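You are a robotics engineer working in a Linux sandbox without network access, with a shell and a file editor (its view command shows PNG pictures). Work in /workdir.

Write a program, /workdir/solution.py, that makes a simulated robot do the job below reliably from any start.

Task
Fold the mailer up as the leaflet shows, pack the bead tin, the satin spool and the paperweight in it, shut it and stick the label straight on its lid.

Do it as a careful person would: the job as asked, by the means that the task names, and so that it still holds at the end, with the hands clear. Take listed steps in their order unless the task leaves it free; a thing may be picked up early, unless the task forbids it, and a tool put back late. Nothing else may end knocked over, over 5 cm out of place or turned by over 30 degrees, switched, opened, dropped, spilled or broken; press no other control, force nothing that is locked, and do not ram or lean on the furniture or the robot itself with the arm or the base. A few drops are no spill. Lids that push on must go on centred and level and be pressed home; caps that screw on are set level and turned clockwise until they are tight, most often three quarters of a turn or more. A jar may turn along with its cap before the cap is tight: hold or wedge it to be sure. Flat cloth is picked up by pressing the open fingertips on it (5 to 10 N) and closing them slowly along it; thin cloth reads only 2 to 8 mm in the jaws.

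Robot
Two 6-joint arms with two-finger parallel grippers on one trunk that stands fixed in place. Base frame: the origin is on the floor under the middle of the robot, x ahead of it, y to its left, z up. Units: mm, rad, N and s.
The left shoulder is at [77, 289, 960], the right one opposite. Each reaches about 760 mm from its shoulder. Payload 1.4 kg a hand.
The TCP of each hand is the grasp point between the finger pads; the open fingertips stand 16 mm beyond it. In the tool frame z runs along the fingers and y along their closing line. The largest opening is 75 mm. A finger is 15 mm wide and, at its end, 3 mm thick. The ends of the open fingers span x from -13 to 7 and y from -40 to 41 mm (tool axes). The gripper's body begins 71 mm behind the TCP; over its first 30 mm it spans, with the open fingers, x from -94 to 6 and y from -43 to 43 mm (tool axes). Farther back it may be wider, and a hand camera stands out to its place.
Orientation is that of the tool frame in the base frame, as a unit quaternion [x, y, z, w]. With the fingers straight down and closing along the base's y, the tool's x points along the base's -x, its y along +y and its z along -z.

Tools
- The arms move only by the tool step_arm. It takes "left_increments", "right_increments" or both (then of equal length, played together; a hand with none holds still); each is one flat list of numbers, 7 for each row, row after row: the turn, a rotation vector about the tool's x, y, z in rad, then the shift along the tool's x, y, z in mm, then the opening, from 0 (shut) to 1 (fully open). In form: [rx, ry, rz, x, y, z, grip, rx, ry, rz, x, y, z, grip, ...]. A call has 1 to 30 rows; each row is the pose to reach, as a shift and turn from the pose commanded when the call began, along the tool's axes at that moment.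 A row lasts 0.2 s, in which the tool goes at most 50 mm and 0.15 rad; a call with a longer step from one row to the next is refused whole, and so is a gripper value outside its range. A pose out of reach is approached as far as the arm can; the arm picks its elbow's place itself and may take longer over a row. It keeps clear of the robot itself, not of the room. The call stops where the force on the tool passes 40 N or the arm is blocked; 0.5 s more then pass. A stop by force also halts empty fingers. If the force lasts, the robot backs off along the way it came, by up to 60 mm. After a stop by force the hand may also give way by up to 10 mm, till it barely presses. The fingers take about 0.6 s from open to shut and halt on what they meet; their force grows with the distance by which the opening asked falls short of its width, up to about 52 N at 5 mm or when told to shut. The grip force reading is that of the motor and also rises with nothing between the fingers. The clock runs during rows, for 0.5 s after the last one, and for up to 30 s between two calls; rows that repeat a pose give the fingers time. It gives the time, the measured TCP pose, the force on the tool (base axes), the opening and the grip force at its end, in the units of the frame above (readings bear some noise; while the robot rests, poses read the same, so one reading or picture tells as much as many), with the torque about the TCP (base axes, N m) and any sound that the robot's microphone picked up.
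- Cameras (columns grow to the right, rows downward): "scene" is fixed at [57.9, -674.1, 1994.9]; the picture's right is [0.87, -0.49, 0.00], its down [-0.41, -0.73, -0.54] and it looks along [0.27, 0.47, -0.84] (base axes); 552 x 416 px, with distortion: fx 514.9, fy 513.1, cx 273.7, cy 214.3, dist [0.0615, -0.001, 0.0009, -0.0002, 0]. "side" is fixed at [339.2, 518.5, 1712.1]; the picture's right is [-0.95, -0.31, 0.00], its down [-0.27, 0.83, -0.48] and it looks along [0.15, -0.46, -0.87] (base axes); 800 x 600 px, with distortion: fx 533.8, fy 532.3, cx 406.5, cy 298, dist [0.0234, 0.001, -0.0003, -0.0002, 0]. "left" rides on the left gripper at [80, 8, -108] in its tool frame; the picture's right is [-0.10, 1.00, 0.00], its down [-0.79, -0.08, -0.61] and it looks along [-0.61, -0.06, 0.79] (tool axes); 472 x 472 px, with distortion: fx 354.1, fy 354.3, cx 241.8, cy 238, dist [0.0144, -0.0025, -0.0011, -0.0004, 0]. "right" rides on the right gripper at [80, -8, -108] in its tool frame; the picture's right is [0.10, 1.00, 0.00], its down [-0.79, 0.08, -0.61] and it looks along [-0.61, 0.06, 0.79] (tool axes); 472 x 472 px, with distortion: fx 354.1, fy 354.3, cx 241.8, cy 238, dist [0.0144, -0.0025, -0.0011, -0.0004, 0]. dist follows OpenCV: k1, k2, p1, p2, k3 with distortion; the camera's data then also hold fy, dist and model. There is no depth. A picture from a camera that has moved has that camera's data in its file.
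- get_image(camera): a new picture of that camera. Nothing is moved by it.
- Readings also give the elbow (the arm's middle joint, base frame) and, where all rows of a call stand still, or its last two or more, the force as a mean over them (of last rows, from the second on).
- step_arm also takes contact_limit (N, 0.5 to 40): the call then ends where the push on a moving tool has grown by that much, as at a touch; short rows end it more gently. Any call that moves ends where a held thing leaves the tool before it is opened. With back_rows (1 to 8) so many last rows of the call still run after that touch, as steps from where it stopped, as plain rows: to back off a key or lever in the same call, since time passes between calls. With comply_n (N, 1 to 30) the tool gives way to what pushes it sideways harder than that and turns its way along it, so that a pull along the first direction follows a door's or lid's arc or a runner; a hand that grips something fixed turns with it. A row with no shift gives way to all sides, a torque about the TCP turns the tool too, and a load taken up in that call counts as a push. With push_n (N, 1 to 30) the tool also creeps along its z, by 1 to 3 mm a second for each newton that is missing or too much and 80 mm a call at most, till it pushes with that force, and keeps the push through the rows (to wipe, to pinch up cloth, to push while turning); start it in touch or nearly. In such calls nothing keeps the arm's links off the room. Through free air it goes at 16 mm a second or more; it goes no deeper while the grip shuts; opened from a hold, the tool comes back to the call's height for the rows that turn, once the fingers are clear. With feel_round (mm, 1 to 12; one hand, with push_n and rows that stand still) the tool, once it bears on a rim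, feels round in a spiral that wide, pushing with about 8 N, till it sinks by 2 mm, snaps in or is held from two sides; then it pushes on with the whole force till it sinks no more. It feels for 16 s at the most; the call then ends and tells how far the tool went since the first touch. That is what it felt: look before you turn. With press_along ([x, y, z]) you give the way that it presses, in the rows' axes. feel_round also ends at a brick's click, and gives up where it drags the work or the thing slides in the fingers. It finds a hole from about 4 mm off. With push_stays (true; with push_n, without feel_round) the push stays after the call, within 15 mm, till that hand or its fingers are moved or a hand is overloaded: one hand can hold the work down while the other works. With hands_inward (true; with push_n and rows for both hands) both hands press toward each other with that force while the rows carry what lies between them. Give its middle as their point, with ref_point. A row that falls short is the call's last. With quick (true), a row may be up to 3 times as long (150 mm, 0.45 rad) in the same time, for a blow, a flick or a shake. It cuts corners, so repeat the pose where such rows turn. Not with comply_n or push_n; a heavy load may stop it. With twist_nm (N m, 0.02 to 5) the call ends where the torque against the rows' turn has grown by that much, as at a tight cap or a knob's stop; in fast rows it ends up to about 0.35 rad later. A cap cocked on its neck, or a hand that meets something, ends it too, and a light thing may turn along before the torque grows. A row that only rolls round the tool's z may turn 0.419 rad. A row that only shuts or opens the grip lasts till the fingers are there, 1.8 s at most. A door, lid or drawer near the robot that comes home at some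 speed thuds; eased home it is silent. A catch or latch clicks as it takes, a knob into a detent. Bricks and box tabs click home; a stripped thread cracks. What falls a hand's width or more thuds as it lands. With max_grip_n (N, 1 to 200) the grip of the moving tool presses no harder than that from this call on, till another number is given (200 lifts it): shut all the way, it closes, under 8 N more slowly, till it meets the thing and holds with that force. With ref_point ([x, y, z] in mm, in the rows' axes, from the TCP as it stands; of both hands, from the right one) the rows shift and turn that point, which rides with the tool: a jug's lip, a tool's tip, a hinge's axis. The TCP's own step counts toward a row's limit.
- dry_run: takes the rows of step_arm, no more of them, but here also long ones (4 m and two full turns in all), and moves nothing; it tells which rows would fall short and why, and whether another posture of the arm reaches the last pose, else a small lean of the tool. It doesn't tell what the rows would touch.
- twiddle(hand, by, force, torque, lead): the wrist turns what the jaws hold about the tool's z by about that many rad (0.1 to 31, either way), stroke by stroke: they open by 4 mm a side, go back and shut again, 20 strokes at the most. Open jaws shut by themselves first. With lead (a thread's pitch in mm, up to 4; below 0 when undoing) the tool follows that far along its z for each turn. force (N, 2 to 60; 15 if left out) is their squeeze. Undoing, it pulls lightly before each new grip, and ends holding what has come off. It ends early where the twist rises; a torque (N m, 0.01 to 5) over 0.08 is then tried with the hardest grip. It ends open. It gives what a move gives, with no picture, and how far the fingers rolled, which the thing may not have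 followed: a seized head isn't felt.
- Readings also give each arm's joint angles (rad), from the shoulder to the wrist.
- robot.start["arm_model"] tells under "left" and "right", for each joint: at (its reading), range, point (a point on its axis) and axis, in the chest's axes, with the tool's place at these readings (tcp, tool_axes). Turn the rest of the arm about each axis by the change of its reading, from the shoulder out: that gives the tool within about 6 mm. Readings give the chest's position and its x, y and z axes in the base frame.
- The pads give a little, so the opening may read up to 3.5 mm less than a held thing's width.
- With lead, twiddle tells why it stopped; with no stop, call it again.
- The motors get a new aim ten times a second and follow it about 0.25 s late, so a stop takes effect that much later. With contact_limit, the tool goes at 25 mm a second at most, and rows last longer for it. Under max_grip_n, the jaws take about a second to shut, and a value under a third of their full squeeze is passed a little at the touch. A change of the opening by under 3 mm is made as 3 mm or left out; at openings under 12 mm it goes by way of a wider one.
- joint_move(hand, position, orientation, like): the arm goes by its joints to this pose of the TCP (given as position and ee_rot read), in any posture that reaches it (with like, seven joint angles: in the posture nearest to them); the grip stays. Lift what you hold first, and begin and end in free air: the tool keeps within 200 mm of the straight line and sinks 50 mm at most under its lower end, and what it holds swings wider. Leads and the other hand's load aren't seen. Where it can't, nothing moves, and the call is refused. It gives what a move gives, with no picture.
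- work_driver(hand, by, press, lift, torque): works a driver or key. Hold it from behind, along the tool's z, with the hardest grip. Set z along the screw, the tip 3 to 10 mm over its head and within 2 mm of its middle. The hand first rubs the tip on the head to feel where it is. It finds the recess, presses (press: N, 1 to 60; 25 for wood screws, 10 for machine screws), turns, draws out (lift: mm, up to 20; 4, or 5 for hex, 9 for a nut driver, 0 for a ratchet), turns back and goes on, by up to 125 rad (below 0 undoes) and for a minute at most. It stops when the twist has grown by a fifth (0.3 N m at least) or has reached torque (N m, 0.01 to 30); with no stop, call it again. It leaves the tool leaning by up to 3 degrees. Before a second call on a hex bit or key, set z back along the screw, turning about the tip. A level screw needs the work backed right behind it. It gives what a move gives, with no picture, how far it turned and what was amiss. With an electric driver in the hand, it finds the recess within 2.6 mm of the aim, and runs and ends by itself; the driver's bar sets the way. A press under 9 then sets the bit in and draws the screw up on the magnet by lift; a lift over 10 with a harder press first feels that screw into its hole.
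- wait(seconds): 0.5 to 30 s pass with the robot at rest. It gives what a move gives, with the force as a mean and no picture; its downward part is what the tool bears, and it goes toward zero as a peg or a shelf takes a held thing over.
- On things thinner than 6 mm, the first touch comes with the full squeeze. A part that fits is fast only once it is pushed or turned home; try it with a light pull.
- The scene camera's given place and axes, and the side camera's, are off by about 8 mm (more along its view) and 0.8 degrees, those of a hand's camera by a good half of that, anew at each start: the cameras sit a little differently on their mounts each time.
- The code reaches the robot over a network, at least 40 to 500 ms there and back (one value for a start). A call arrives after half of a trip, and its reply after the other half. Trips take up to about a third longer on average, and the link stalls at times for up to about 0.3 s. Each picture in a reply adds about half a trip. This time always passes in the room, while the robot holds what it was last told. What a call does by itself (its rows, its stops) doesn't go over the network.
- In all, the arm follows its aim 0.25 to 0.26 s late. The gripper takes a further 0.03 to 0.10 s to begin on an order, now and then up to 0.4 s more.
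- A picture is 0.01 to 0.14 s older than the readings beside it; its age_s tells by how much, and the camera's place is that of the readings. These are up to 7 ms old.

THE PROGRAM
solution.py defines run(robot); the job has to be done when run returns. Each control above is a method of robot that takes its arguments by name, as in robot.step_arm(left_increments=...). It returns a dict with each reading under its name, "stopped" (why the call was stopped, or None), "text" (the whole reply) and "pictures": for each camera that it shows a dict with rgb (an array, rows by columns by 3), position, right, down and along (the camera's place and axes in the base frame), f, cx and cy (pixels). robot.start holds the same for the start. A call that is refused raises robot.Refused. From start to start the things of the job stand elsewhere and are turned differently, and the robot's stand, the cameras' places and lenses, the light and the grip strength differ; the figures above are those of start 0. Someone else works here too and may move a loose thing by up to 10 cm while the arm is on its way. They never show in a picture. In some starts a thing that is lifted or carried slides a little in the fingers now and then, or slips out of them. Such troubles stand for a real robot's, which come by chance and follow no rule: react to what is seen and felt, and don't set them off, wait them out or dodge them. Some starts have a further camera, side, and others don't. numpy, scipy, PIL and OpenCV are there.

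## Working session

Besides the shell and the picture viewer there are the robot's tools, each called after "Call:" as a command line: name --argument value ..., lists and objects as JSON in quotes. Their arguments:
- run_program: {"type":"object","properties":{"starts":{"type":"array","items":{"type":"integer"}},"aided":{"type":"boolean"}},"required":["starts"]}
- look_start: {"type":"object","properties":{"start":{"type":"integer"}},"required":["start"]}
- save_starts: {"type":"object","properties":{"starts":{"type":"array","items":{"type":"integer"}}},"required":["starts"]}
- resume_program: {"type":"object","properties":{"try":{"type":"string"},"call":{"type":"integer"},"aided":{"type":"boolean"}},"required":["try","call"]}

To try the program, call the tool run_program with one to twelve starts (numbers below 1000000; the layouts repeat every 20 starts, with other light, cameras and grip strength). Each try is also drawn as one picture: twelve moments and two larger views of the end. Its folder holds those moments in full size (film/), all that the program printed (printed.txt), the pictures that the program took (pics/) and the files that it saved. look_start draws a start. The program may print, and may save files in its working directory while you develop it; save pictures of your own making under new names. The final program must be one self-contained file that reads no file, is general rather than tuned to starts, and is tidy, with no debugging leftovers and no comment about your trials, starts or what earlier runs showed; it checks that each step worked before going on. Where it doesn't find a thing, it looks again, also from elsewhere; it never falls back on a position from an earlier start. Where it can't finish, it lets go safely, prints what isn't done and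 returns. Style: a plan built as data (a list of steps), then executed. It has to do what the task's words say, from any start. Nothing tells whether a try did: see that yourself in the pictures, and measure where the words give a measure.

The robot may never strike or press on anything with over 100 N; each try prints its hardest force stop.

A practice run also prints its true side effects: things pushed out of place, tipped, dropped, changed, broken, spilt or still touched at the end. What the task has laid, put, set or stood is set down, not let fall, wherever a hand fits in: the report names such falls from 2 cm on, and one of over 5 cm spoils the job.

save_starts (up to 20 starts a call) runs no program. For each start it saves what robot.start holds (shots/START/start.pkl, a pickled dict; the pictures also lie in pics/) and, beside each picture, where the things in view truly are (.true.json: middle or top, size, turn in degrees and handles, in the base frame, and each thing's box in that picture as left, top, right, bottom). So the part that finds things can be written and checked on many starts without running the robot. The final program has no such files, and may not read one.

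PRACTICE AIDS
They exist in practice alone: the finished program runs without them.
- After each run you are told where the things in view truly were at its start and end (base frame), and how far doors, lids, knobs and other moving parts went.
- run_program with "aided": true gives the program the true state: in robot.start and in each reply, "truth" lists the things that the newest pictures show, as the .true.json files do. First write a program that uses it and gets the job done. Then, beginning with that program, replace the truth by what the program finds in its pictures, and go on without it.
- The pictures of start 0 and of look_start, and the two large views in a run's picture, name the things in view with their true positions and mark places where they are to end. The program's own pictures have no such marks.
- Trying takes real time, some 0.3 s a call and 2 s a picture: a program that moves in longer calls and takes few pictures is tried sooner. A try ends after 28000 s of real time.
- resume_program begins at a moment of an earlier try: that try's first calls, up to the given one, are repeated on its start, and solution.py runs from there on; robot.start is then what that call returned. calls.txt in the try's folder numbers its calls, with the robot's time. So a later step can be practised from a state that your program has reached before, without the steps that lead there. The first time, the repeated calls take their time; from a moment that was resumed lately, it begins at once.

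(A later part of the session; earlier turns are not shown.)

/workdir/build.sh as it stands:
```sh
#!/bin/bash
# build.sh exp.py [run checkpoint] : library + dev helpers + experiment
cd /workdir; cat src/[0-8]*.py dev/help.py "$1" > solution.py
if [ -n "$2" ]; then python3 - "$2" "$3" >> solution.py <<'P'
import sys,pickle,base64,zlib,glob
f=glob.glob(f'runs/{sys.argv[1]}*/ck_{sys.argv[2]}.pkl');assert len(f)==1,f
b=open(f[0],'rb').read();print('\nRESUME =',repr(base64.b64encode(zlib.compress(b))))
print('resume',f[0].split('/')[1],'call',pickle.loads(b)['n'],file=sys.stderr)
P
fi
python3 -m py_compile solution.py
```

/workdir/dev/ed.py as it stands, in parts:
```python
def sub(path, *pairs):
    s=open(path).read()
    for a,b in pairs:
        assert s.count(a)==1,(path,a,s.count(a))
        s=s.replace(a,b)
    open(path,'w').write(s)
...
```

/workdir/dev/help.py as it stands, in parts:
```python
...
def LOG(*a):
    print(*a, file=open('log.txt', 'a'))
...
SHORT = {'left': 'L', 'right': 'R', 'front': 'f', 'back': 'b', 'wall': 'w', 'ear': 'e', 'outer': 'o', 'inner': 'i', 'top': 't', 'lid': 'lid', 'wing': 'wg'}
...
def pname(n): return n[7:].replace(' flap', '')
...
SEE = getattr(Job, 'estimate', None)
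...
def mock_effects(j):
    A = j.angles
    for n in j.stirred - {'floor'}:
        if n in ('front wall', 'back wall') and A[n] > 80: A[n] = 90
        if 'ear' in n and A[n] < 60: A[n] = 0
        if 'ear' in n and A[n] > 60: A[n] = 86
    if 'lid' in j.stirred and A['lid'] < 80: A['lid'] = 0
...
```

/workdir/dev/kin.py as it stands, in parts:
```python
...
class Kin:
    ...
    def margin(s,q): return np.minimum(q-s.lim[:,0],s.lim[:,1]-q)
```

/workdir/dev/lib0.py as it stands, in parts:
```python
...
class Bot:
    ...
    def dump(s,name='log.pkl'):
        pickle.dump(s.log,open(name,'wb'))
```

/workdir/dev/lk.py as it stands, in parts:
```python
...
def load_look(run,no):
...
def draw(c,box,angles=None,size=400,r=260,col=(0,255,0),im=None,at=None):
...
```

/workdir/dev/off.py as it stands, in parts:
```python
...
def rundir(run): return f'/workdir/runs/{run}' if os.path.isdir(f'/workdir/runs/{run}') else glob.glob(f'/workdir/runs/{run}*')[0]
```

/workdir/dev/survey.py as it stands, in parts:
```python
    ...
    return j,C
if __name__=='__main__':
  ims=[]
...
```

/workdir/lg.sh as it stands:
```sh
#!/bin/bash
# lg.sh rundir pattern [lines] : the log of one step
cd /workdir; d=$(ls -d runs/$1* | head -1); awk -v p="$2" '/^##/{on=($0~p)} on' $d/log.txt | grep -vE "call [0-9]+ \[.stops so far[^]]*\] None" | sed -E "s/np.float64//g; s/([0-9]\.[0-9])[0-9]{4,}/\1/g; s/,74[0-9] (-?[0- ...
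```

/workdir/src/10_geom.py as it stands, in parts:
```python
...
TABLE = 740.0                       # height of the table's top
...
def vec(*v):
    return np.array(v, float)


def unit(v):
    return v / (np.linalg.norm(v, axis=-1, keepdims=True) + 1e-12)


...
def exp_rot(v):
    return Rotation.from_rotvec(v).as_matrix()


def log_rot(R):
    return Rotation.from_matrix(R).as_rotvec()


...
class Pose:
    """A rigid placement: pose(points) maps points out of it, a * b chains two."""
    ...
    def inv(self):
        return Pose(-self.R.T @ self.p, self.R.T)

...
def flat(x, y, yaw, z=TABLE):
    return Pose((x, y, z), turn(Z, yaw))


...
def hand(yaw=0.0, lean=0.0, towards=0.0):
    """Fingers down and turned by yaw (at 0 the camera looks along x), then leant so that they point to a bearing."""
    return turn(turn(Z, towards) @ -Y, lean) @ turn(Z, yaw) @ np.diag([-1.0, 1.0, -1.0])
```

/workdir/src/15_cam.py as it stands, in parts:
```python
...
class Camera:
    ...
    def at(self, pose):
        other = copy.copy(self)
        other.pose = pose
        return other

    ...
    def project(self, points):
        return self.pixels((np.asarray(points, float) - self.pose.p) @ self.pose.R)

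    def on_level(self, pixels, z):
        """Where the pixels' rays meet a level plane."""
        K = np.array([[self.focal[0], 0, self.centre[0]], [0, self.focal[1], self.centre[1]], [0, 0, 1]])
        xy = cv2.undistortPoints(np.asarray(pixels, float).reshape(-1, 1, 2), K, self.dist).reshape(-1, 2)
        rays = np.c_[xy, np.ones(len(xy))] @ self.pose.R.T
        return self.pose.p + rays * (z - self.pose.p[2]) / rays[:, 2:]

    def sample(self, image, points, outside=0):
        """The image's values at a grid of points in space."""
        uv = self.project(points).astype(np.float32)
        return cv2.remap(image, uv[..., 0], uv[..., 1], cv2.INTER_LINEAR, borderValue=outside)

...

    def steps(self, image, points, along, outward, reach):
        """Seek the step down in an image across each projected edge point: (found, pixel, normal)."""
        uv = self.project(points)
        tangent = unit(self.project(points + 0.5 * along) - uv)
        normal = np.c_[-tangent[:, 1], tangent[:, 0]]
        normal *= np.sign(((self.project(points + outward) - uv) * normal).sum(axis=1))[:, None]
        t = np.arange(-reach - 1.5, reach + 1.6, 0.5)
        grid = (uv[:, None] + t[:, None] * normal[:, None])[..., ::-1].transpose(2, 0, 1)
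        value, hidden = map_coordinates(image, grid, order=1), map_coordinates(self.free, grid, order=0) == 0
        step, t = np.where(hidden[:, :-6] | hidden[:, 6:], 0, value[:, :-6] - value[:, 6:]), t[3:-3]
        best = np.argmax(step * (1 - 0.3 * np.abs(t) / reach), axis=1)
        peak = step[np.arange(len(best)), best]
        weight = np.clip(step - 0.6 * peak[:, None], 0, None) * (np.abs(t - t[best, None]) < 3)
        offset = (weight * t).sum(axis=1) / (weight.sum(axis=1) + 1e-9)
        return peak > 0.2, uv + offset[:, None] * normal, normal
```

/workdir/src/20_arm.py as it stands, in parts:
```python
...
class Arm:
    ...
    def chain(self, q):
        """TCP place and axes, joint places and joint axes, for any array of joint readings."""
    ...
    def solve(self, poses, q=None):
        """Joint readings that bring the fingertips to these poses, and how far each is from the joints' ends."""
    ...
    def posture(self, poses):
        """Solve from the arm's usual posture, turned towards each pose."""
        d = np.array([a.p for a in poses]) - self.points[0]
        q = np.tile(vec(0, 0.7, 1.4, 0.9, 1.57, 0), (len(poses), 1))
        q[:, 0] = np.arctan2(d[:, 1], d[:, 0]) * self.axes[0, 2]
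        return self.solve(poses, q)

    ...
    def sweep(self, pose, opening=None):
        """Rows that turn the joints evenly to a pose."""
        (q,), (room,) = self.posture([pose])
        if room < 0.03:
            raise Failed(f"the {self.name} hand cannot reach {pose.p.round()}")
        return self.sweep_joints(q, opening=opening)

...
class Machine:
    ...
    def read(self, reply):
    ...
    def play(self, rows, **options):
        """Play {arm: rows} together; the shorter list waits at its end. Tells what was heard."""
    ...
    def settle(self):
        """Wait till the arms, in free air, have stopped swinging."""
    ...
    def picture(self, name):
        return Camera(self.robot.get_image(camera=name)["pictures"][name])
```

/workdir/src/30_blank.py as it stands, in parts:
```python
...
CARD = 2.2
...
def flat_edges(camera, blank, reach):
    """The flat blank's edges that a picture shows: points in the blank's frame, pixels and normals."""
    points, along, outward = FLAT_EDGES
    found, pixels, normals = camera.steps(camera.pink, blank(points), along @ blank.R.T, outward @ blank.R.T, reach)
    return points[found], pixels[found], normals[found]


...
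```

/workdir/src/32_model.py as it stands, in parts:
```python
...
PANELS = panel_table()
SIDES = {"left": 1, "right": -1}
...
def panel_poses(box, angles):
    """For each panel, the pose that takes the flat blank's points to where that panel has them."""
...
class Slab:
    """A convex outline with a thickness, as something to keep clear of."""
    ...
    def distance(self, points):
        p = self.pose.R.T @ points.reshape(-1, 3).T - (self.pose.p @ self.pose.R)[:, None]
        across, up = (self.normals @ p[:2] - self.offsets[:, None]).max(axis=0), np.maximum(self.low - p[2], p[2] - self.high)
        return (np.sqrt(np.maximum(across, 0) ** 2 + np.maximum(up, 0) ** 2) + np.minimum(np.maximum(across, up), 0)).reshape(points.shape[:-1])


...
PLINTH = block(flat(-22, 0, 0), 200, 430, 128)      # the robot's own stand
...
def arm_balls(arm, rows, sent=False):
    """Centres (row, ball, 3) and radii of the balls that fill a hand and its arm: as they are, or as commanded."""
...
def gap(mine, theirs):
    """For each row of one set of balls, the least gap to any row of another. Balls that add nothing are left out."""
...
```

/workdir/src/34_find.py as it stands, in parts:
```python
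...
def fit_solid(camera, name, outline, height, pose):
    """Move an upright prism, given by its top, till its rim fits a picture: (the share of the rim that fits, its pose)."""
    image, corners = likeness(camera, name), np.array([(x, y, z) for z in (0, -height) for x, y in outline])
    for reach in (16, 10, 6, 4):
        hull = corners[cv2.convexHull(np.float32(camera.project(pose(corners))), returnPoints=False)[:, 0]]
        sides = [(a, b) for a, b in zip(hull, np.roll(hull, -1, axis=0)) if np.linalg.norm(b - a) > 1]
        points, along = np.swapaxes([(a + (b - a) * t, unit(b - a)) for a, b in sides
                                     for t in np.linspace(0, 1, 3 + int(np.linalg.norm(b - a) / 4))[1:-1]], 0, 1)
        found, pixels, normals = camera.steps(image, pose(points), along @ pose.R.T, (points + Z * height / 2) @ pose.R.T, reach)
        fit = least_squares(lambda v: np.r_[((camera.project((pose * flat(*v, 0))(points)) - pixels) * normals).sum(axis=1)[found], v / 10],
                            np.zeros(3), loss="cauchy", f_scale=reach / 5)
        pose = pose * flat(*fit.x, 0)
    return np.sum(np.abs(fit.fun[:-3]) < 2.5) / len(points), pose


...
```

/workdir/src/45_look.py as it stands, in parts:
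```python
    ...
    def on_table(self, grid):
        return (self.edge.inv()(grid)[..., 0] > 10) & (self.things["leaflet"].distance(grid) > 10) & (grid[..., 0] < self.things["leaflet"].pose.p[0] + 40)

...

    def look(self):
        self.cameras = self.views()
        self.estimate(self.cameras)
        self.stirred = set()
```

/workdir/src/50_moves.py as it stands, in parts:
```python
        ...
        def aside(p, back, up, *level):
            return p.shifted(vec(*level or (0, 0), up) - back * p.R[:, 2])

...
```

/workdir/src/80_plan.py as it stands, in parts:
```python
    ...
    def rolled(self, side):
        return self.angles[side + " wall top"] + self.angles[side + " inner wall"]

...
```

View /tmp/a.png

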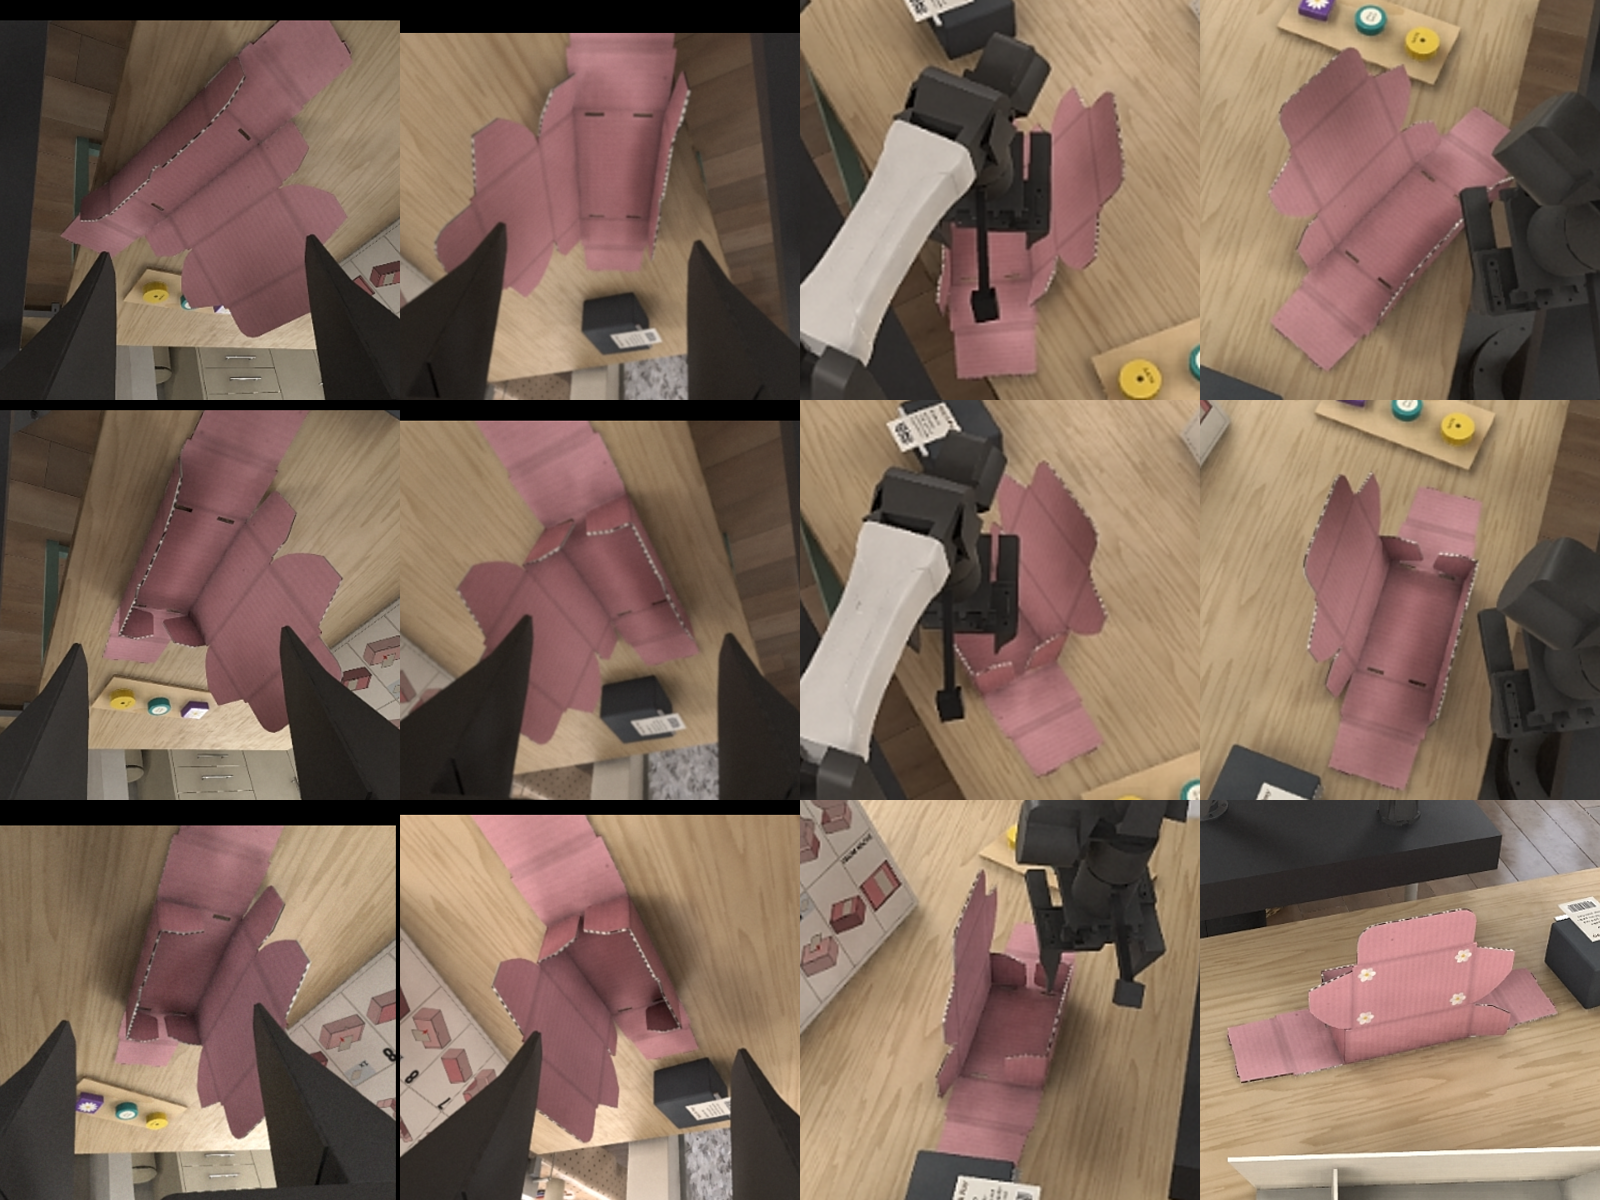

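```bash
cd /workdir && cat dev/ed.py && grep -n "\.steps(" src/*.py && cat > src/36_see.py <<'P'


# ---------------------------------------------------------------- seeing how the mailer lies

HINGES = list(PANELS)[1:]
CORNERS = {name: np.c_[outline, np.full(len(outline), CARD / 2)] for name, (*_, outline) in PANELS.items()}
FACES = {name: Slab(Pose(), outline, -99, 99) for name, (*_, outline) in PANELS.items()}


def rim_of(name):
    """Points round a panel, their directions and outward normals, and for each the crease that it lies on, if any."""
    corners = CORNERS[name]
    points, along = np.swapaxes([(a + (b - a) * t, unit(b - a)) for a, b in zip(corners, np.roll(corners, -1, axis=0))
                                 for t in np.linspace(0, 1, 2 + int(np.linalg.norm(b - a) / 7))[1:-1]], 0, 1)
    outward = np.cross(along, Z)
    outward *= np.sign(((points - corners.mean(axis=0)) * outward).sum(axis=1))[:, None]
    creases = np.full(len(points), "floor", object)
    for other, (parent, *_) in PANELS.items():
        if parent == name or other == PANELS[name][0]:
            creases[FACES[other].distance(points + 2.5 * outward) < 0] = other if parent == name else name
    return points, along, outward, creases


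RIMS = {name: rim_of(name) for name in PANELS}


def borne_by(name):
    """A panel and those that hang on it."""
    return [name] + [panel for child in PANELS if PANELS[child][0] == name for panel in borne_by(child)]


class Sight:
    """What one picture says of the mailer."""

    def __init__(self, camera, backdrop):
        self.camera = copy.copy(camera)
        self.camera.free = camera.free & cv2.dilate(camera.lit, np.ones((5, 5)))
        self.pink = cv2.GaussianBlur(camera.pink, (0, 0), 0.7)
        self.light = cv2.GaussianBlur(camera.tint[..., 2], (0, 0), 1.0)
        self.card = np.clip((self.pink - 0.26) / 0.12, -1, np.where(backdrop, 0, 1)).astype(np.float32) * self.camera.free

    def overlap(self, corners):
        """How much card, less how much else, these panels cover in the picture."""
        mask = np.zeros(self.card.shape, np.uint8)
        for outline in np.split(np.int32(4 * self.camera.project(np.vstack(corners))), np.cumsum([len(c) for c in corners])[:-1]):
            cv2.fillConvexPoly(mask, outline, 1, shift=2)
        return cv2.mean(self.card, mask)[0] * cv2.countNonZero(mask)

    def edges(self, poses, angles, names, reach):
        """Seek the rims of these panels where they are in view: (panels, points in them, strengths, pixels, normals)."""
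        eyes, parts = {name: pose.inv()(self.camera.pose.p) for name, pose in poses.items()}, []
        for name in names:
            points, along, outward, creases = RIMS[name]
            keep = [crease == "floor" or abs(angles[crease]) > 30 for crease in creases]
            points = points[keep] + np.sign(eyes[name][2]) * CARD / 2 * Z
            parts.append((np.full(len(points), list(PANELS).index(name)), points, poses[name](points),
                          along[keep] @ poses[name].R.T, outward[keep] @ poses[name].R.T))
        panels, local, points, along, outward = map(np.concatenate, zip(*parts))
        shown = self.camera.sample(self.camera.free, points[None])[0] > 0 if len(points) else np.zeros(0, bool)
        for name, pose in poses.items():
            inside, eye = pose.inv()(points - 3 * outward) - CARD / 2 * Z, eyes[name] - CARD / 2 * Z
            share = inside[:, 2] / (inside[:, 2] - eye[2] + 1e-9)
            shown &= (share <= 0) | (share >= 1) | (FACES[name].distance(inside + share[:, None] * (eye - inside)) > 0)
        return (panels[shown], local[shown], *self.camera.steps(self.pink, points[shown], along[shown], outward[shown], reach, self.light))


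def agreement(sights, box, angles, names=(), reach=3):
    """How well the pictures agree with a state of the mailer: by what it covers, and by the rims of the named panels."""
    poses = panel_poses(box, angles)
    corners = [poses[name](CORNERS[name]) for name in PANELS]
    score = sum(sight.overlap(corners) for sight in sights) / 25 - 3 * max(0, TABLE - 4 - np.vstack(corners)[:, 2].min())
    return score + sum(np.sum(np.minimum(sight.edges(poses, angles, names, reach)[2] / 0.3, 1) - 0.4) for sight in sights if names)


def seek_place(sights, box, angles, stride):
    """Slide the mailer, in ever shorter steps, to where it covers most card."""
    best = agreement(sights, box, angles), box
    while stride > 3:
        moves = [best[1] * flat(*(stride * way * vec(1, 1, 0.4)), 0) for way in np.vstack([np.eye(3), -np.eye(3)])]
        better = max(((agreement(sights, move, angles), move) for move in moves), key=lambda b: b[0])
        best, stride = (better, stride) if better[0] > best[0] + 3 else (best, stride / 2)
    return best[1]


def seek_angle(sights, box, angles, name, margin):
    """Swing one crease through its range. It stays as it is unless the pictures agree better by a margin."""
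    side = name.split()[0]
    if "outer" in name:
        options = [{name: a, side + " wall top": b / 2, side + " inner wall": b / 2}
                   for a, b in [*product((0, 15), range(0, 121, 10)), *product(range(30, 91, 10), range(70, 141, 14)), (90, 160), (90, 180)]]
    else:
        options = [{name: a} for a in range(-35, 116, 3 if name in ("back wall", "lid") else 5)]
    scores = [agreement(sights, box, {**angles, **option}, borne_by(name)) for option in [{}, *options]]
    scores[0] += margin
    return {**angles, **[{}, *options][np.argmax(scores)]}


def refine(sights, box, angles):
    """Fit the mailer's place, its angles and each camera's aim to the rims that are found near where they should be."""
    cameras = [sight.camera for sight in sights]
    spreads = np.r_[10, 10, 5, np.full(len(HINGES), 4.0), np.full(2 * len(sights), 0.003)]

    def state(u):
        v = u * spreads
        aims = [camera.at(camera.pose * Pose(R=exp_rot((*aim, 0)))) for camera, aim in zip(cameras, v[3 + len(HINGES):].reshape(-1, 2))]
        return box * flat(*v[:3], 0), {**angles, **{name: angles[name] + d for name, d in zip(HINGES, v[3:])}}, aims

    def misfit(u):
        place, bends, aims = state(u)
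        poses = panel_poses(place, bends).values()
        p, R = np.array([pose.p for pose in poses]), np.array([pose.R for pose in poses])
        return np.concatenate([(((aim.project(p[i] + (R[i] @ points[..., None])[..., 0]) - pixels) * normals).sum(axis=1))
                               for aim, (i, points, _, pixels, normals) in zip(aims, found)])

    u = np.zeros(len(spreads))
    for reach in (8, 6, 4, 3, 3):
        place, bends, _ = state(u)
        found = [sight.edges(panel_poses(place, bends), bends, PANELS, reach) for sight in sights]
        strengths, miss = np.concatenate([f[2] for f in found]), misfit(u)
        J, step = np.transpose([misfit(u + 0.01 * e) - miss for e in np.eye(len(u))]) / 0.01, np.zeros(len(u))
        for _ in range(6):
            weights = np.clip(strengths / 0.2 - 0.4, 0, 1) / (1 + ((miss + J @ step) / (reach / 4)) ** 2) / 6
            step = -np.linalg.solve(J.T * weights @ J + np.eye(len(u)), J.T * weights @ miss + u)
        u += step
        for sight, aim in zip(sights, state(u)[2]):
            sight.camera = aim
    return state(u)[:2]
P
python3 - <<'P'
exec(open('/workdir/dev/ed.py').read())
sub('src/15_cam.py','''    def steps(self, image, points, along, outward, reach):
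        """Seek the step down in an image across each projected edge point: (found, pixel, normal)."""''','''    def steps(self, image, points, along, outward, reach, shade=None):
        """Seek the step down in an image, or any step in a second one, across each projected edge point: (height, pixel, normal)."""''')
sub('src/15_cam.py','''        step, t = np.where(hidden[:, :-6] | hidden[:, 6:], 0, value[:, :-6] - value[:, 6:]), t[3:-3]
''','''        step = value[:, :-6] - value[:, 6:]
        if shade is not None:
            light = map_coordinates(shade, grid, order=1)
            step = (step + 0.6 * np.abs(light[:, :-6] - light[:, 6:])) * (value[:, :-6] > 0.2)
        step, t = np.where(hidden[:, :-6] | hidden[:, 6:], 0, step), t[3:-3]
''')
sub('src/15_cam.py','return peak > 0.2, uv','return peak, uv')
sub('src/30_blank.py','''    found, pixels, normals = camera.steps(camera.pink, blank(points), along @ blank.R.T, outward @ blank.R.T, reach)
    return points[found], pixels[found], normals[found]''','''    heights, pixels, normals = camera.steps(camera.pink, blank(points), along @ blank.R.T, outward @ blank.R.T, reach)
    return [values[heights > 0.2] for values in (points, pixels, normals)]''')
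sub('src/34_find.py','found, pixels, normals = camera.steps','heights, pixels, normals = camera.steps')
sub('src/34_find.py','.sum(axis=1)[found]','.sum(axis=1)[heights > 0.2]')
sub('src/45_look.py','''    def look(self):''','''    def backdrop(self, camera):
        """Where a picture shows the leaflet, or what lies beyond the table's edge."""
        grid = camera.on_level(np.mgrid[:camera.lit.shape[0]:8, :camera.lit.shape[1]:8][::-1].reshape(2, -1).T, TABLE)
        return cv2.resize(np.uint8(~self.on_table(grid)).reshape(-(-camera.lit.shape[0] // 8), -1), camera.lit.shape[::-1])

    def estimate(self, cameras):
        """See where the mailer is and how its creases stand, starting from what should have become of it."""
        sights, box, angles = [Sight(camera, self.backdrop(camera)) for camera in cameras], self.box, self.angles
        if "floor" in self.stirred:
            box = seek_place(sights, box, angles, 16)
        for name in (name for name in HINGES if name in self.stirred and "top" not in name and "inner" not in name):
            angles = seek_angle(sights, box, angles, name, 2)
        box, angles = refine(sights, seek_place(sights, box, angles, 8), angles)
        for _ in range(3):
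            before = angles
            for name in (name for name in HINGES if "top" not in name and "inner" not in name):
                angles = seek_angle(sights, box, angles, name, 8)
            if angles == before:
                break
            box, angles = refine(sights, seek_place(sights, box, angles, 8), angles)
        self.box, self.angles = box, angles

    def look(self):''')
P
cat > dev/ev.py <<'P'
# ev.py run [look...] : estimate against truth
exec(open('/workdir/dev/lk.py').read())
import time
def nm(n): return ''.join(SHORT.get(w, w) for w in n.split())
def evaluate(run,no,show=False):
    j,cams,D=load_look(run,no); prior=dict(j.angles); pb=j.box; t0=time.time()
    SEE(j,cams); box=Pose(*D['box']); d=box.inv()*j.box
    T={pname(n):t for n,t in D['truth'].items() if 'now' in t}
    A=dict(j.angles); out=[]
    for s in SIDES:
        a,b=s+' wall top',s+' inner wall'
        if a in T and b in T: T[b]=dict(now=T[a]['now']+T[b]['now'],seen=min(T[a]['seen'],T[b]['seen'])); A[b]+=A[a]; prior[b]+=prior[a]
        T.pop(a,0)
    for n,t in T.items():
        e=A[n]-t['now']; fresh=t['seen']>=D['mark']
        if abs(e)>(2.5 if n in('front wall','back wall') else 4) and fresh or abs(e)>10: out.append(f"{nm(n)}{'' if fresh else '?'} {t['now']:.0f}>{A[n]:.0f}(p{prior[n]:.0f})")
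    print(run[2:].replace('_start','.'),no,f"{d.p[0]:.1f} {d.p[1]:.1f} {d.yaw:.1f} t{D['truth']['mailer']['tilt']} {time.time()-t0:.0f}s",*out,flush=True)
    if show:
        ims=[draw(c,j.box,j.angles,at=box) for c in cams]; return np.hstack(ims+[ims[0]*0]*(4-len(ims)))
if __name__=='__main__':
    run=sys.argv[1]; nos=[int(a) for a in sys.argv[2:]]
    if nos: cv2.imwrite('/tmp/a.png',np.vstack([evaluate(run,n,True) for n in nos]))
    else:
        for f in sorted(glob.glob(rundir(run)+'/look_*.pkl')): evaluate(run,int(f[-6:-4]))
P
python3 dev/ev.py 084_start0 9 14 20
```

```text
def sub(path, *pairs):
    s=open(path).read()
    for a,b in pairs:
        assert s.count(a)==1,(path,a,s.count(a))
        s=s.replace(a,b)
    open(path,'w').write(s)
def between(path,a,b,new):
    s=open(path).read(); i=s.index(a); k=s.index(b,i) if b else len(s); open(path,'w').write(s[:i]+new+s[k:])
src/30_blank.py:36:    found, pixels, normals = camera.steps(camera.pink, blank(points), along @ blank.R.T, outward @ blank.R.T, reach)
src/34_find.py:72:        found, pixels, normals = camera.steps(image, pose(points), along @ pose.R.T, (points + Z * height / 2) @ pose.R.T, reach)Traceback (most recent call last):
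  File "<stdin>", line 2, in <module>
  File "<string>", line 3, in sub
ValueError: too many values to unpack (expected 2)
Traceback (most recent call last):
  File "/workdir/dev/ev.py", line 22, in <module>
    if nos: cv2.imwrite('/tmp/a.png',np.vstack([evaluate(run,n,True) for n in nos]))
                                                ~~~~~~~~^^^^^^^^^^^^
  File "/workdir/dev/ev.py", line 7, in evaluate
    SEE(j,cams); box=Pose(*D['box']); d=box.inv()*j.box
    ~~~^^^^^^^^
TypeError: 'NoneType' object is not callable
```

```bash
cd /workdir && python3 - <<'P'
s=open('dev/ed.py').read()
s=s.replace("    s=open(path).read()\n    for a,b in pairs:","    s=open(path).read()\n    if isinstance(pairs[0],str): pairs=list(zip(pairs[::2],pairs[1::2]))\n    for a,b in pairs:")
open('dev/ed.py','w').write(s)
exec(s)
sub('src/15_cam.py','''    def steps(self, image, points, along, outward, reach):
        """Seek the step down in an image across each projected edge point: (found, pixel, normal)."""''','''    def steps(self, image, points, along, outward, reach, shade=None):
        """Seek the step down in an image, or any step in a second one, across each projected edge point: (height, pixel, normal)."""''')
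sub('src/15_cam.py','''        step, t = np.where(hidden[:, :-6] | hidden[:, 6:], 0, value[:, :-6] - value[:, 6:]), t[3:-3]
''','''        step = value[:, :-6] - value[:, 6:]
        if shade is not None:
            light = map_coordinates(shade, grid, order=1)
            step = (step + 0.6 * np.abs(light[:, :-6] - light[:, 6:])) * (value[:, :-6] > 0.2)
        step, t = np.where(hidden[:, :-6] | hidden[:, 6:], 0, step), t[3:-3]
''')
sub('src/15_cam.py','return peak > 0.2, uv','return peak, uv')
sub('src/30_blank.py','''    found, pixels, normals = camera.steps(camera.pink, blank(points), along @ blank.R.T, outward @ blank.R.T, reach)
    return points[found], pixels[found], normals[found]''','''    heights, pixels, normals = camera.steps(camera.pink, blank(points), along @ blank.R.T, outward @ blank.R.T, reach)
    return [values[heights > 0.2] for values in (points, pixels, normals)]''')
sub('src/34_find.py','found, pixels, normals = camera.steps','heights, pixels, normals = camera.steps')
sub('src/34_find.py','.sum(axis=1)[found]','.sum(axis=1)[heights > 0.2]')
sub('src/45_look.py','''    def look(self):''','''    def backdrop(self, camera):
        """Where a picture shows the leaflet, or what lies beyond the table's edge."""
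        grid = camera.on_level(np.mgrid[:camera.lit.shape[0]:8, :camera.lit.shape[1]:8][::-1].reshape(2, -1).T, TABLE)
        return cv2.resize(np.uint8(~self.on_table(grid)).reshape(-(-camera.lit.shape[0] // 8), -1), camera.lit.shape[::-1])

    def estimate(self, cameras):
        """See where the mailer is and how its creases stand, starting from what should have become of it."""
        sights, box, angles = [Sight(camera, self.backdrop(camera)) for camera in cameras], self.box, self.angles
        if "floor" in self.stirred:
            box = seek_place(sights, box, angles, 16)
        for name in (name for name in HINGES if name in self.stirred and "top" not in name and "inner" not in name):
            angles = seek_angle(sights, box, angles, name, 2)
        box, angles = refine(sights, seek_place(sights, box, angles, 8), angles)
        for _ in range(3):
            before = angles
            for name in (name for name in HINGES if "top" not in name and "inner" not in name):
                angles = seek_angle(sights, box, angles, name, 8)
            if angles == before:
                break
            box, angles = refine(sights, seek_place(sights, box, angles, 8), angles)
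        self.box, self.angles = box, angles

    def look(self):''')
P
python3 dev/ev.py 084_start0 9 14 20
```

```text
4.0 9 0.5 -0.3 0.2 t0 4s
4.0 14 -0.5 -1.4 0.7 t0 7s
4.0 20 -0.4 -0.9 0.6 t0 6s
```

View /tmp/a.png

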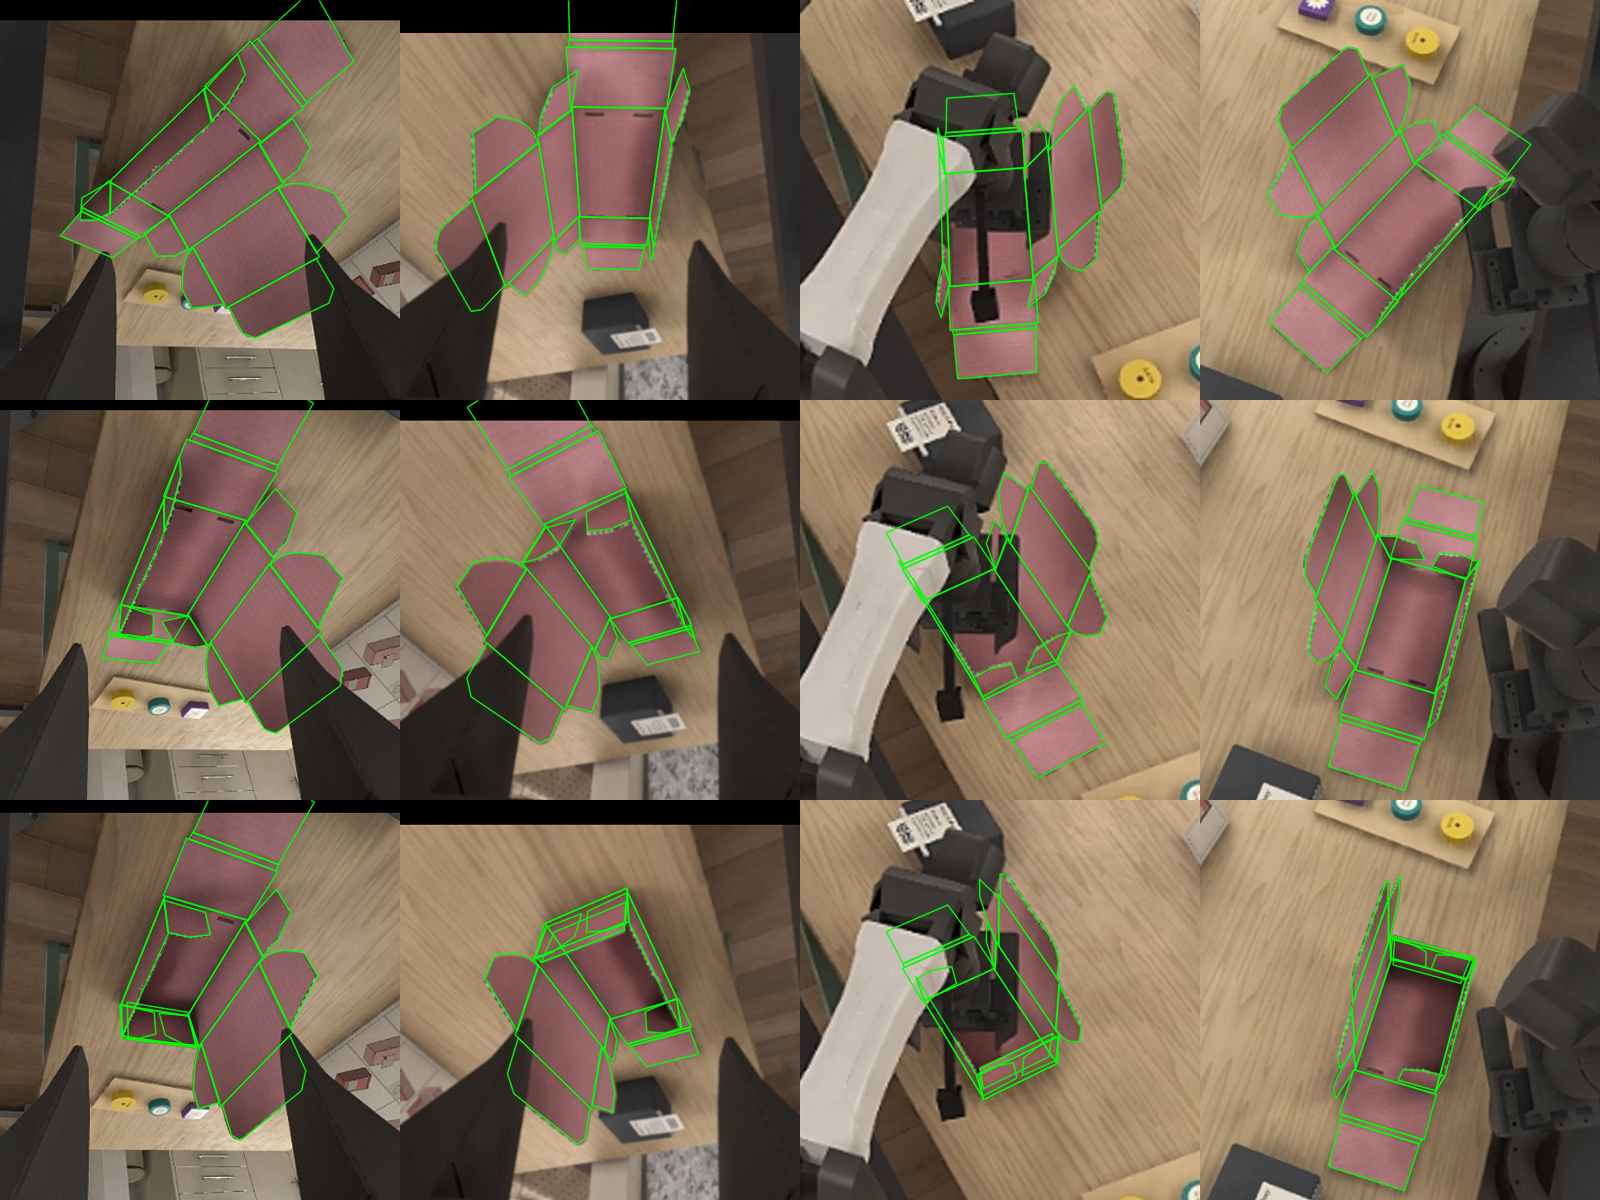

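```bash
cd /workdir && ls runs/08[34]*/look_*.pkl | cut -d/ -f2 | uniq -c | tr '\n' ' '; export OMP_NUM_THREADS=1 OPENBLAS_NUM_THREADS=1; (for r in 084_start0 084_start15 083_start1 083_start17 083_start9; do python3 dev/ev.py $r; done > /tmp/ev1.txt 2>&1 &); (for r in 084_start2 084_start9 083_start15 ; do python3 dev/ev.py $r; done > /tmp/ev2.txt 2>&1 &); ./lg.sh 084_start15 'start the (back|front) wall 0' 40 | cut -c1-170
```

```text
     24 083_start0       6 083_start1      10 083_start15       6 083_start17       6 083_start2      26 083_start9      33 084_start0      16 084_start15      49 084_start2      32 084_start9 ## start the back wall 0 call 82
 pin left [10. 0. 5.2] 60.0 [-0.8 0.2 -0.5] [0.5 -0.1 -0.9] twist 0.96 (22, 'lid')
 stroke ['left back ear', 'right back ear', 'back wall'] ((9.6), 9) ((11.9), 'stand') [(12, 'stand', 9), (11, 'right lid wing', 11), (9, 'right lid wing', 1), (9, 'right 
 option [370. 0.] -25 6.3
 shift [370. 0.] -25
 state 
 pin left [10. 0. 5.2] 60.0 [-0.8 0.2 -0.5] [0.5 -0.1 -0.9] twist 0.96 (21, 'other arm')
 pin left [10. 0. 5.2] 60.0 [-0.8 0.2 -0.5] [0.5 -0.1 -0.9] twist 0.96 (22, 'lid')
 stroke ['left back ear', 'right back ear', 'back wall'] ((9.6), 11) ((12.4), 'right lid wing') [(12, 'right lid wing', 9), (12, 'right lid wing', 11), (11, 'right lid wi
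103 pin l at[12.2 -2.8 8.1] err[2.2 -2.8 2.9] felt[-0.3 0.3 -16.4] op59.7 | M367,4 -25 
105 caught r at[81.7 -86.9 34.4] err[7.8 33. 13.2] felt[-0. 0.5 -0.1] op24.1 | M367,4 -25 
108 caught r at[73.7 -118.9 23.1] err[-0.2 1.1 1.9] felt[0.2 6.5 -1.7] op24.6 | M367,4 -25 Rbe=24.0
109 [22] r at[76.4 -114. 23.1] err[2.5 5.6 1. ] felt[-0.6 0.2 1.2] op24.1 | M367,4 -25 Rbe=7.6
119 [76, 32] r at[58.2 -82.6 53.1] err[3.7 1.6 1.3] felt[-6.3 2.8 1.7] op24.1 | M367,4 -25 bw=78.1 Rbe=56.6 Rlidwg=-2.8 lid=-2.4
120 off | M367,4 -25 bw=22.2 Rbe=46.1 Rlidwg=-1.3
 state bw=22? Rbe=46
## start the front wall 0 call 129
 pin right [-10. 0. 3.8] 60.0 [-0.9 0.2 0.3] [-0.2 0.1 -1. ] twist 0.91 (19, 'other arm')
 stroke ['left front ear', 'right front ear', 'front wall'] ((9.5), 28) ((9.5), 'feeder') [(10, 'feeder', 28), (9, 'feeder', 4), (9, 'feeder', 20), (9, 'feeder', 12), (8,
 option [370. 0.] -25 6.4
132 pin r at[-8.1 1.8 5.1] err[1.9 1.8 1.3] felt[-0. -0.2 -16.5] op59.7 | M368,4 -25 
134 caught l at[-76. 116.3 19.7] err[-1.5 -3.7 -1. ] felt[0. -5.3 -0.5] op24.1 | M369,2 -23 Lfe=19.4
135 [22] l at[-75.3 112. 21. ] err[-0.9 -7.6 -0.5] felt[-0.1 -0.2 0.2] op23.8 | M369,2 -23 Lfe=4.2
148 [100, -12] l at[-44.8 109.4 31.3] err[-0.1 -9.4 3.1] felt[5.3 1.1 -4. ] op2.1 | M374,1 -26 fw=101.1 Lfe=-12.5
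149 off | M369,1 -24 fw=49.6 Lfe=-1.6 bw=23.1
 state fw=50 bw=3? Rbe=46
```

```bash
cd /workdir && ./lg.sh 084_start2 'left back ear 1|crease the right side 0|lock the right tabs 0' 60 | grep -v "best_key\|shift\|pinched\|dragged" | cut -c1-200; grep -h "out of reach" runs/08[34]*/log.txt | grep -o "(row.*rad)" | sed -E 's/row [0-9]+: //; s/short by.*//' | sort | uniq -c
```

```text
## fold in the left back ear 1 call 375
 pin right [15. -185. 3.8] 60.0 [-0.5 0.8 0.3] [-0.1 0.2 -1. ] twist 0.8 (47, 'board')
 push left back ear 150 [(4.0), inf] 4.4 ('left back ear', (0, 0), (13.2)) ('left', ((6.8), 'feeder'), 'slant', [8, 2, 2, 1, 1, 1, 2])
 option [383. 190.] 0 4.4
 state fw=71 bw=76? Rfe=-10 Rbe=87
 state fw=71 bw=78? Rfe=-10 Rbe=87
 state fw=71 bw=78? Rfe=-10 Rbe=87
 pin right [-15. -185. 3.8] 60.0 [0.5 -0.8 -0.3] [-0.1 0.2 -1. ] twist 0.64 (35, 'board')
 push left back ear 150 [(7.0), inf] 7.2 ('left back ear', (0, 0), (13.6)) ('left', ((3.9), 'left lid wing'), 'slant', [36, 2, 2, 2, 2, 2, 2])
416 pin r at[-14.6 -184.3 5.2] err[0.4 0.7 1.5] felt[-0. 0. -12.3] op60.0 | M403,148 -20 lid=-0.8 fw=71.2 Rfe=-9.9
419 [11] l at[49.8 121.5 6.8] err[-7.5 -6.5 -2.8] felt[-0.2 -0.1 0.5] | M402,148 -20 
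426 [150] l at[30.4 53. 15.6] err[5.9 -2.1 4.8] felt[0.5 -0.1 -0.5] | M402,148 -20 
428 off | M402,148 -20 
 state fw=71 bw=77? Lbe=82? Rfe=-10 Rbe=87
## crease the right side 0 call 532
 pin left [-15. 40. 4.1] 0 [-1. 0. -0.3] [0.3 -0. -1. ] twist 0.34 (14, 'left front ear')
 stroke ['right inner wall'] ((9.0), 1) ((9.0), 'right lid wing') [(9, 'right lid wing', 1), (7, 'right lid wing', 2), (4, 'right lid wing', 0)]
 option [383. 190.] 0 7.0
535 pin l at[-12.8 38.4 6.1] err[2.2 -1.6 2. ] felt[0.2 0. -17.8] | M391,184 0 
537 caught r at[-12.9 -205.2 28.5] err[-0.9 -1.6 3.9] felt[0.5 7.6 -2.2] op24.8 | M391,184 0 Rwt=10.8 Riw=10.7
538 [35] r at[-12.6 -201.3 38.1] err[-0.6 -4.7 0.2] felt[0.2 6.3 -1.7] op24.4 | M391,184 0 Row=2.8 Rwt=13.2 Riw=13.0
541 [77] r at[-13.9 -162. 59.9] err[-0.8 11. -0.9] felt[0. -0.1 0.2] op24.0 | M391,184 0 Row=0.8 Rwt=-0.8 Riw=-0.8
542 off | M391,184 0 
 state fw=82 bw=77? Lfe=88 Lbe=82? Rfe=91? Rbe=87? Riw=39?
## lock the right tabs 0 call 624
 option [383. 190.] 0 1.5
627 seat l at[-14.9 -82.3 66.3] err[-1.2 -0.2 0.1] felt[0.1 0.1 -0.2] | M389,183 0 
 call 628 ['left hand out of reach, approached as far as the arm can: row 14 (row 14: the arm would meet the other arm; short by 11.0 mm and 0.035 rad)'] None
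!! lock the right tabs the arm stopped short: out of reach
 call 630 ['left hand out of reach, approached as far as the arm can: row 4 (row 4: the arm would meet the other arm; short by 17.0 mm and 0.0 rad)'] None
 call 631 ['left hand out of reach, approached as far as the arm can: row 1 (row 1: the arm would meet the other arm; short by 7.0 mm and 0.017 rad)'] None
 resync [0.4 0.3 -0.2] [-1.3 -0.8 -0.4]
 state fw=89 bw=87? Lfe=88 Lbe=82? Rfe=91? Rbe=87? Row=91? Rwt=86? Riw=86?
     61 (the arm would meet the other arm; 
      2 (the arm would meet the robot's body; 
```

```bash
cd /workdir && cat > dev/e3.py <<'P'

def experiment(j):
    rng = np.random.default_rng(int(j.robot.start['left_position'][0] * 10)); out = []
    def rand_hand(): return hand(rng.uniform(-130, 130), rng.uniform(0, 55), rng.uniform(0, 360))
    for k in range(8):
        a, b = (j.left, j.right) if k % 2 else (j.right, j.left)
        j.play({x: j.aside(x, 480) for x in j.arms})
        while True:
            P = Pose((rng.uniform(330, 400), a.side * rng.uniform(20, 100), 900), rand_hand())
            if a.posture([P])[1][0] > .15 and a.side * P((-40, 0, -180))[1] > 30 and PLINTH.distance(arm_balls(a, [(a.posture([P])[0][0], 1)])[0]).min() > 70: break
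        try: j.play({a: a.sweep(P, rng.choice((0, 30, 60)))}); j.settle()
        except Failed as e: LOG('move', e); j.settle(); continue
        theirs = arm_balls(a, [(a.q, a.grip)]); n = 0
        while n < 26:
            R = rand_hand(); end = P.p + rng.uniform((-90, -40, -30), (90, 40, 60)); d = unit(vec(rng.uniform(-.5, .5), b.side, rng.uniform(0, .4)))
            poses = [Pose(end + t * d, R) for t in np.arange(400, -100, -3)]
            q, room = b.posture(poses); g = gap(arm_balls(b, [(x, 0.4) for x in q]), theirs)
            i = int(np.argmax(g < 62))
            if i == 0 or i + 30 > len(q) or room[max(0, i - 10):i + 30].min() < .1: continue
            n += 1; steps = [b.sent.inv() * Pose(*b.chain(x)[:2]) for x in q[i:i + 30]]
            try: r = j.robot.r.dry_run(**{b.name + '_increments': [float(v) for s in steps for v in (*log_rot(s.R), *s.p, 0.4)]})
            except j.robot.Refused as e: LOG('refused', e); continue
            out.append(dict(mover=b.name, q=q[i:i + 30], other=a.q.copy(), grip=a.grip, text=r['text'], gap=g[i:i + 30]))
        pickle.dump((state(j), out), open('probe.pkl', 'wb'))
    for o in out[:3]: LOG(o['text'][:600])
P
./build.sh dev/e3.py; cat /tmp/ev1.txt /tmp/ev2.txt | awk 'NF>7 || $3*$3+$4*$4>9'; wc -l /tmp/ev?.txt
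```

```text
  7 /tmp/ev1.txt
  5 /tmp/ev2.txt
 12 total
```

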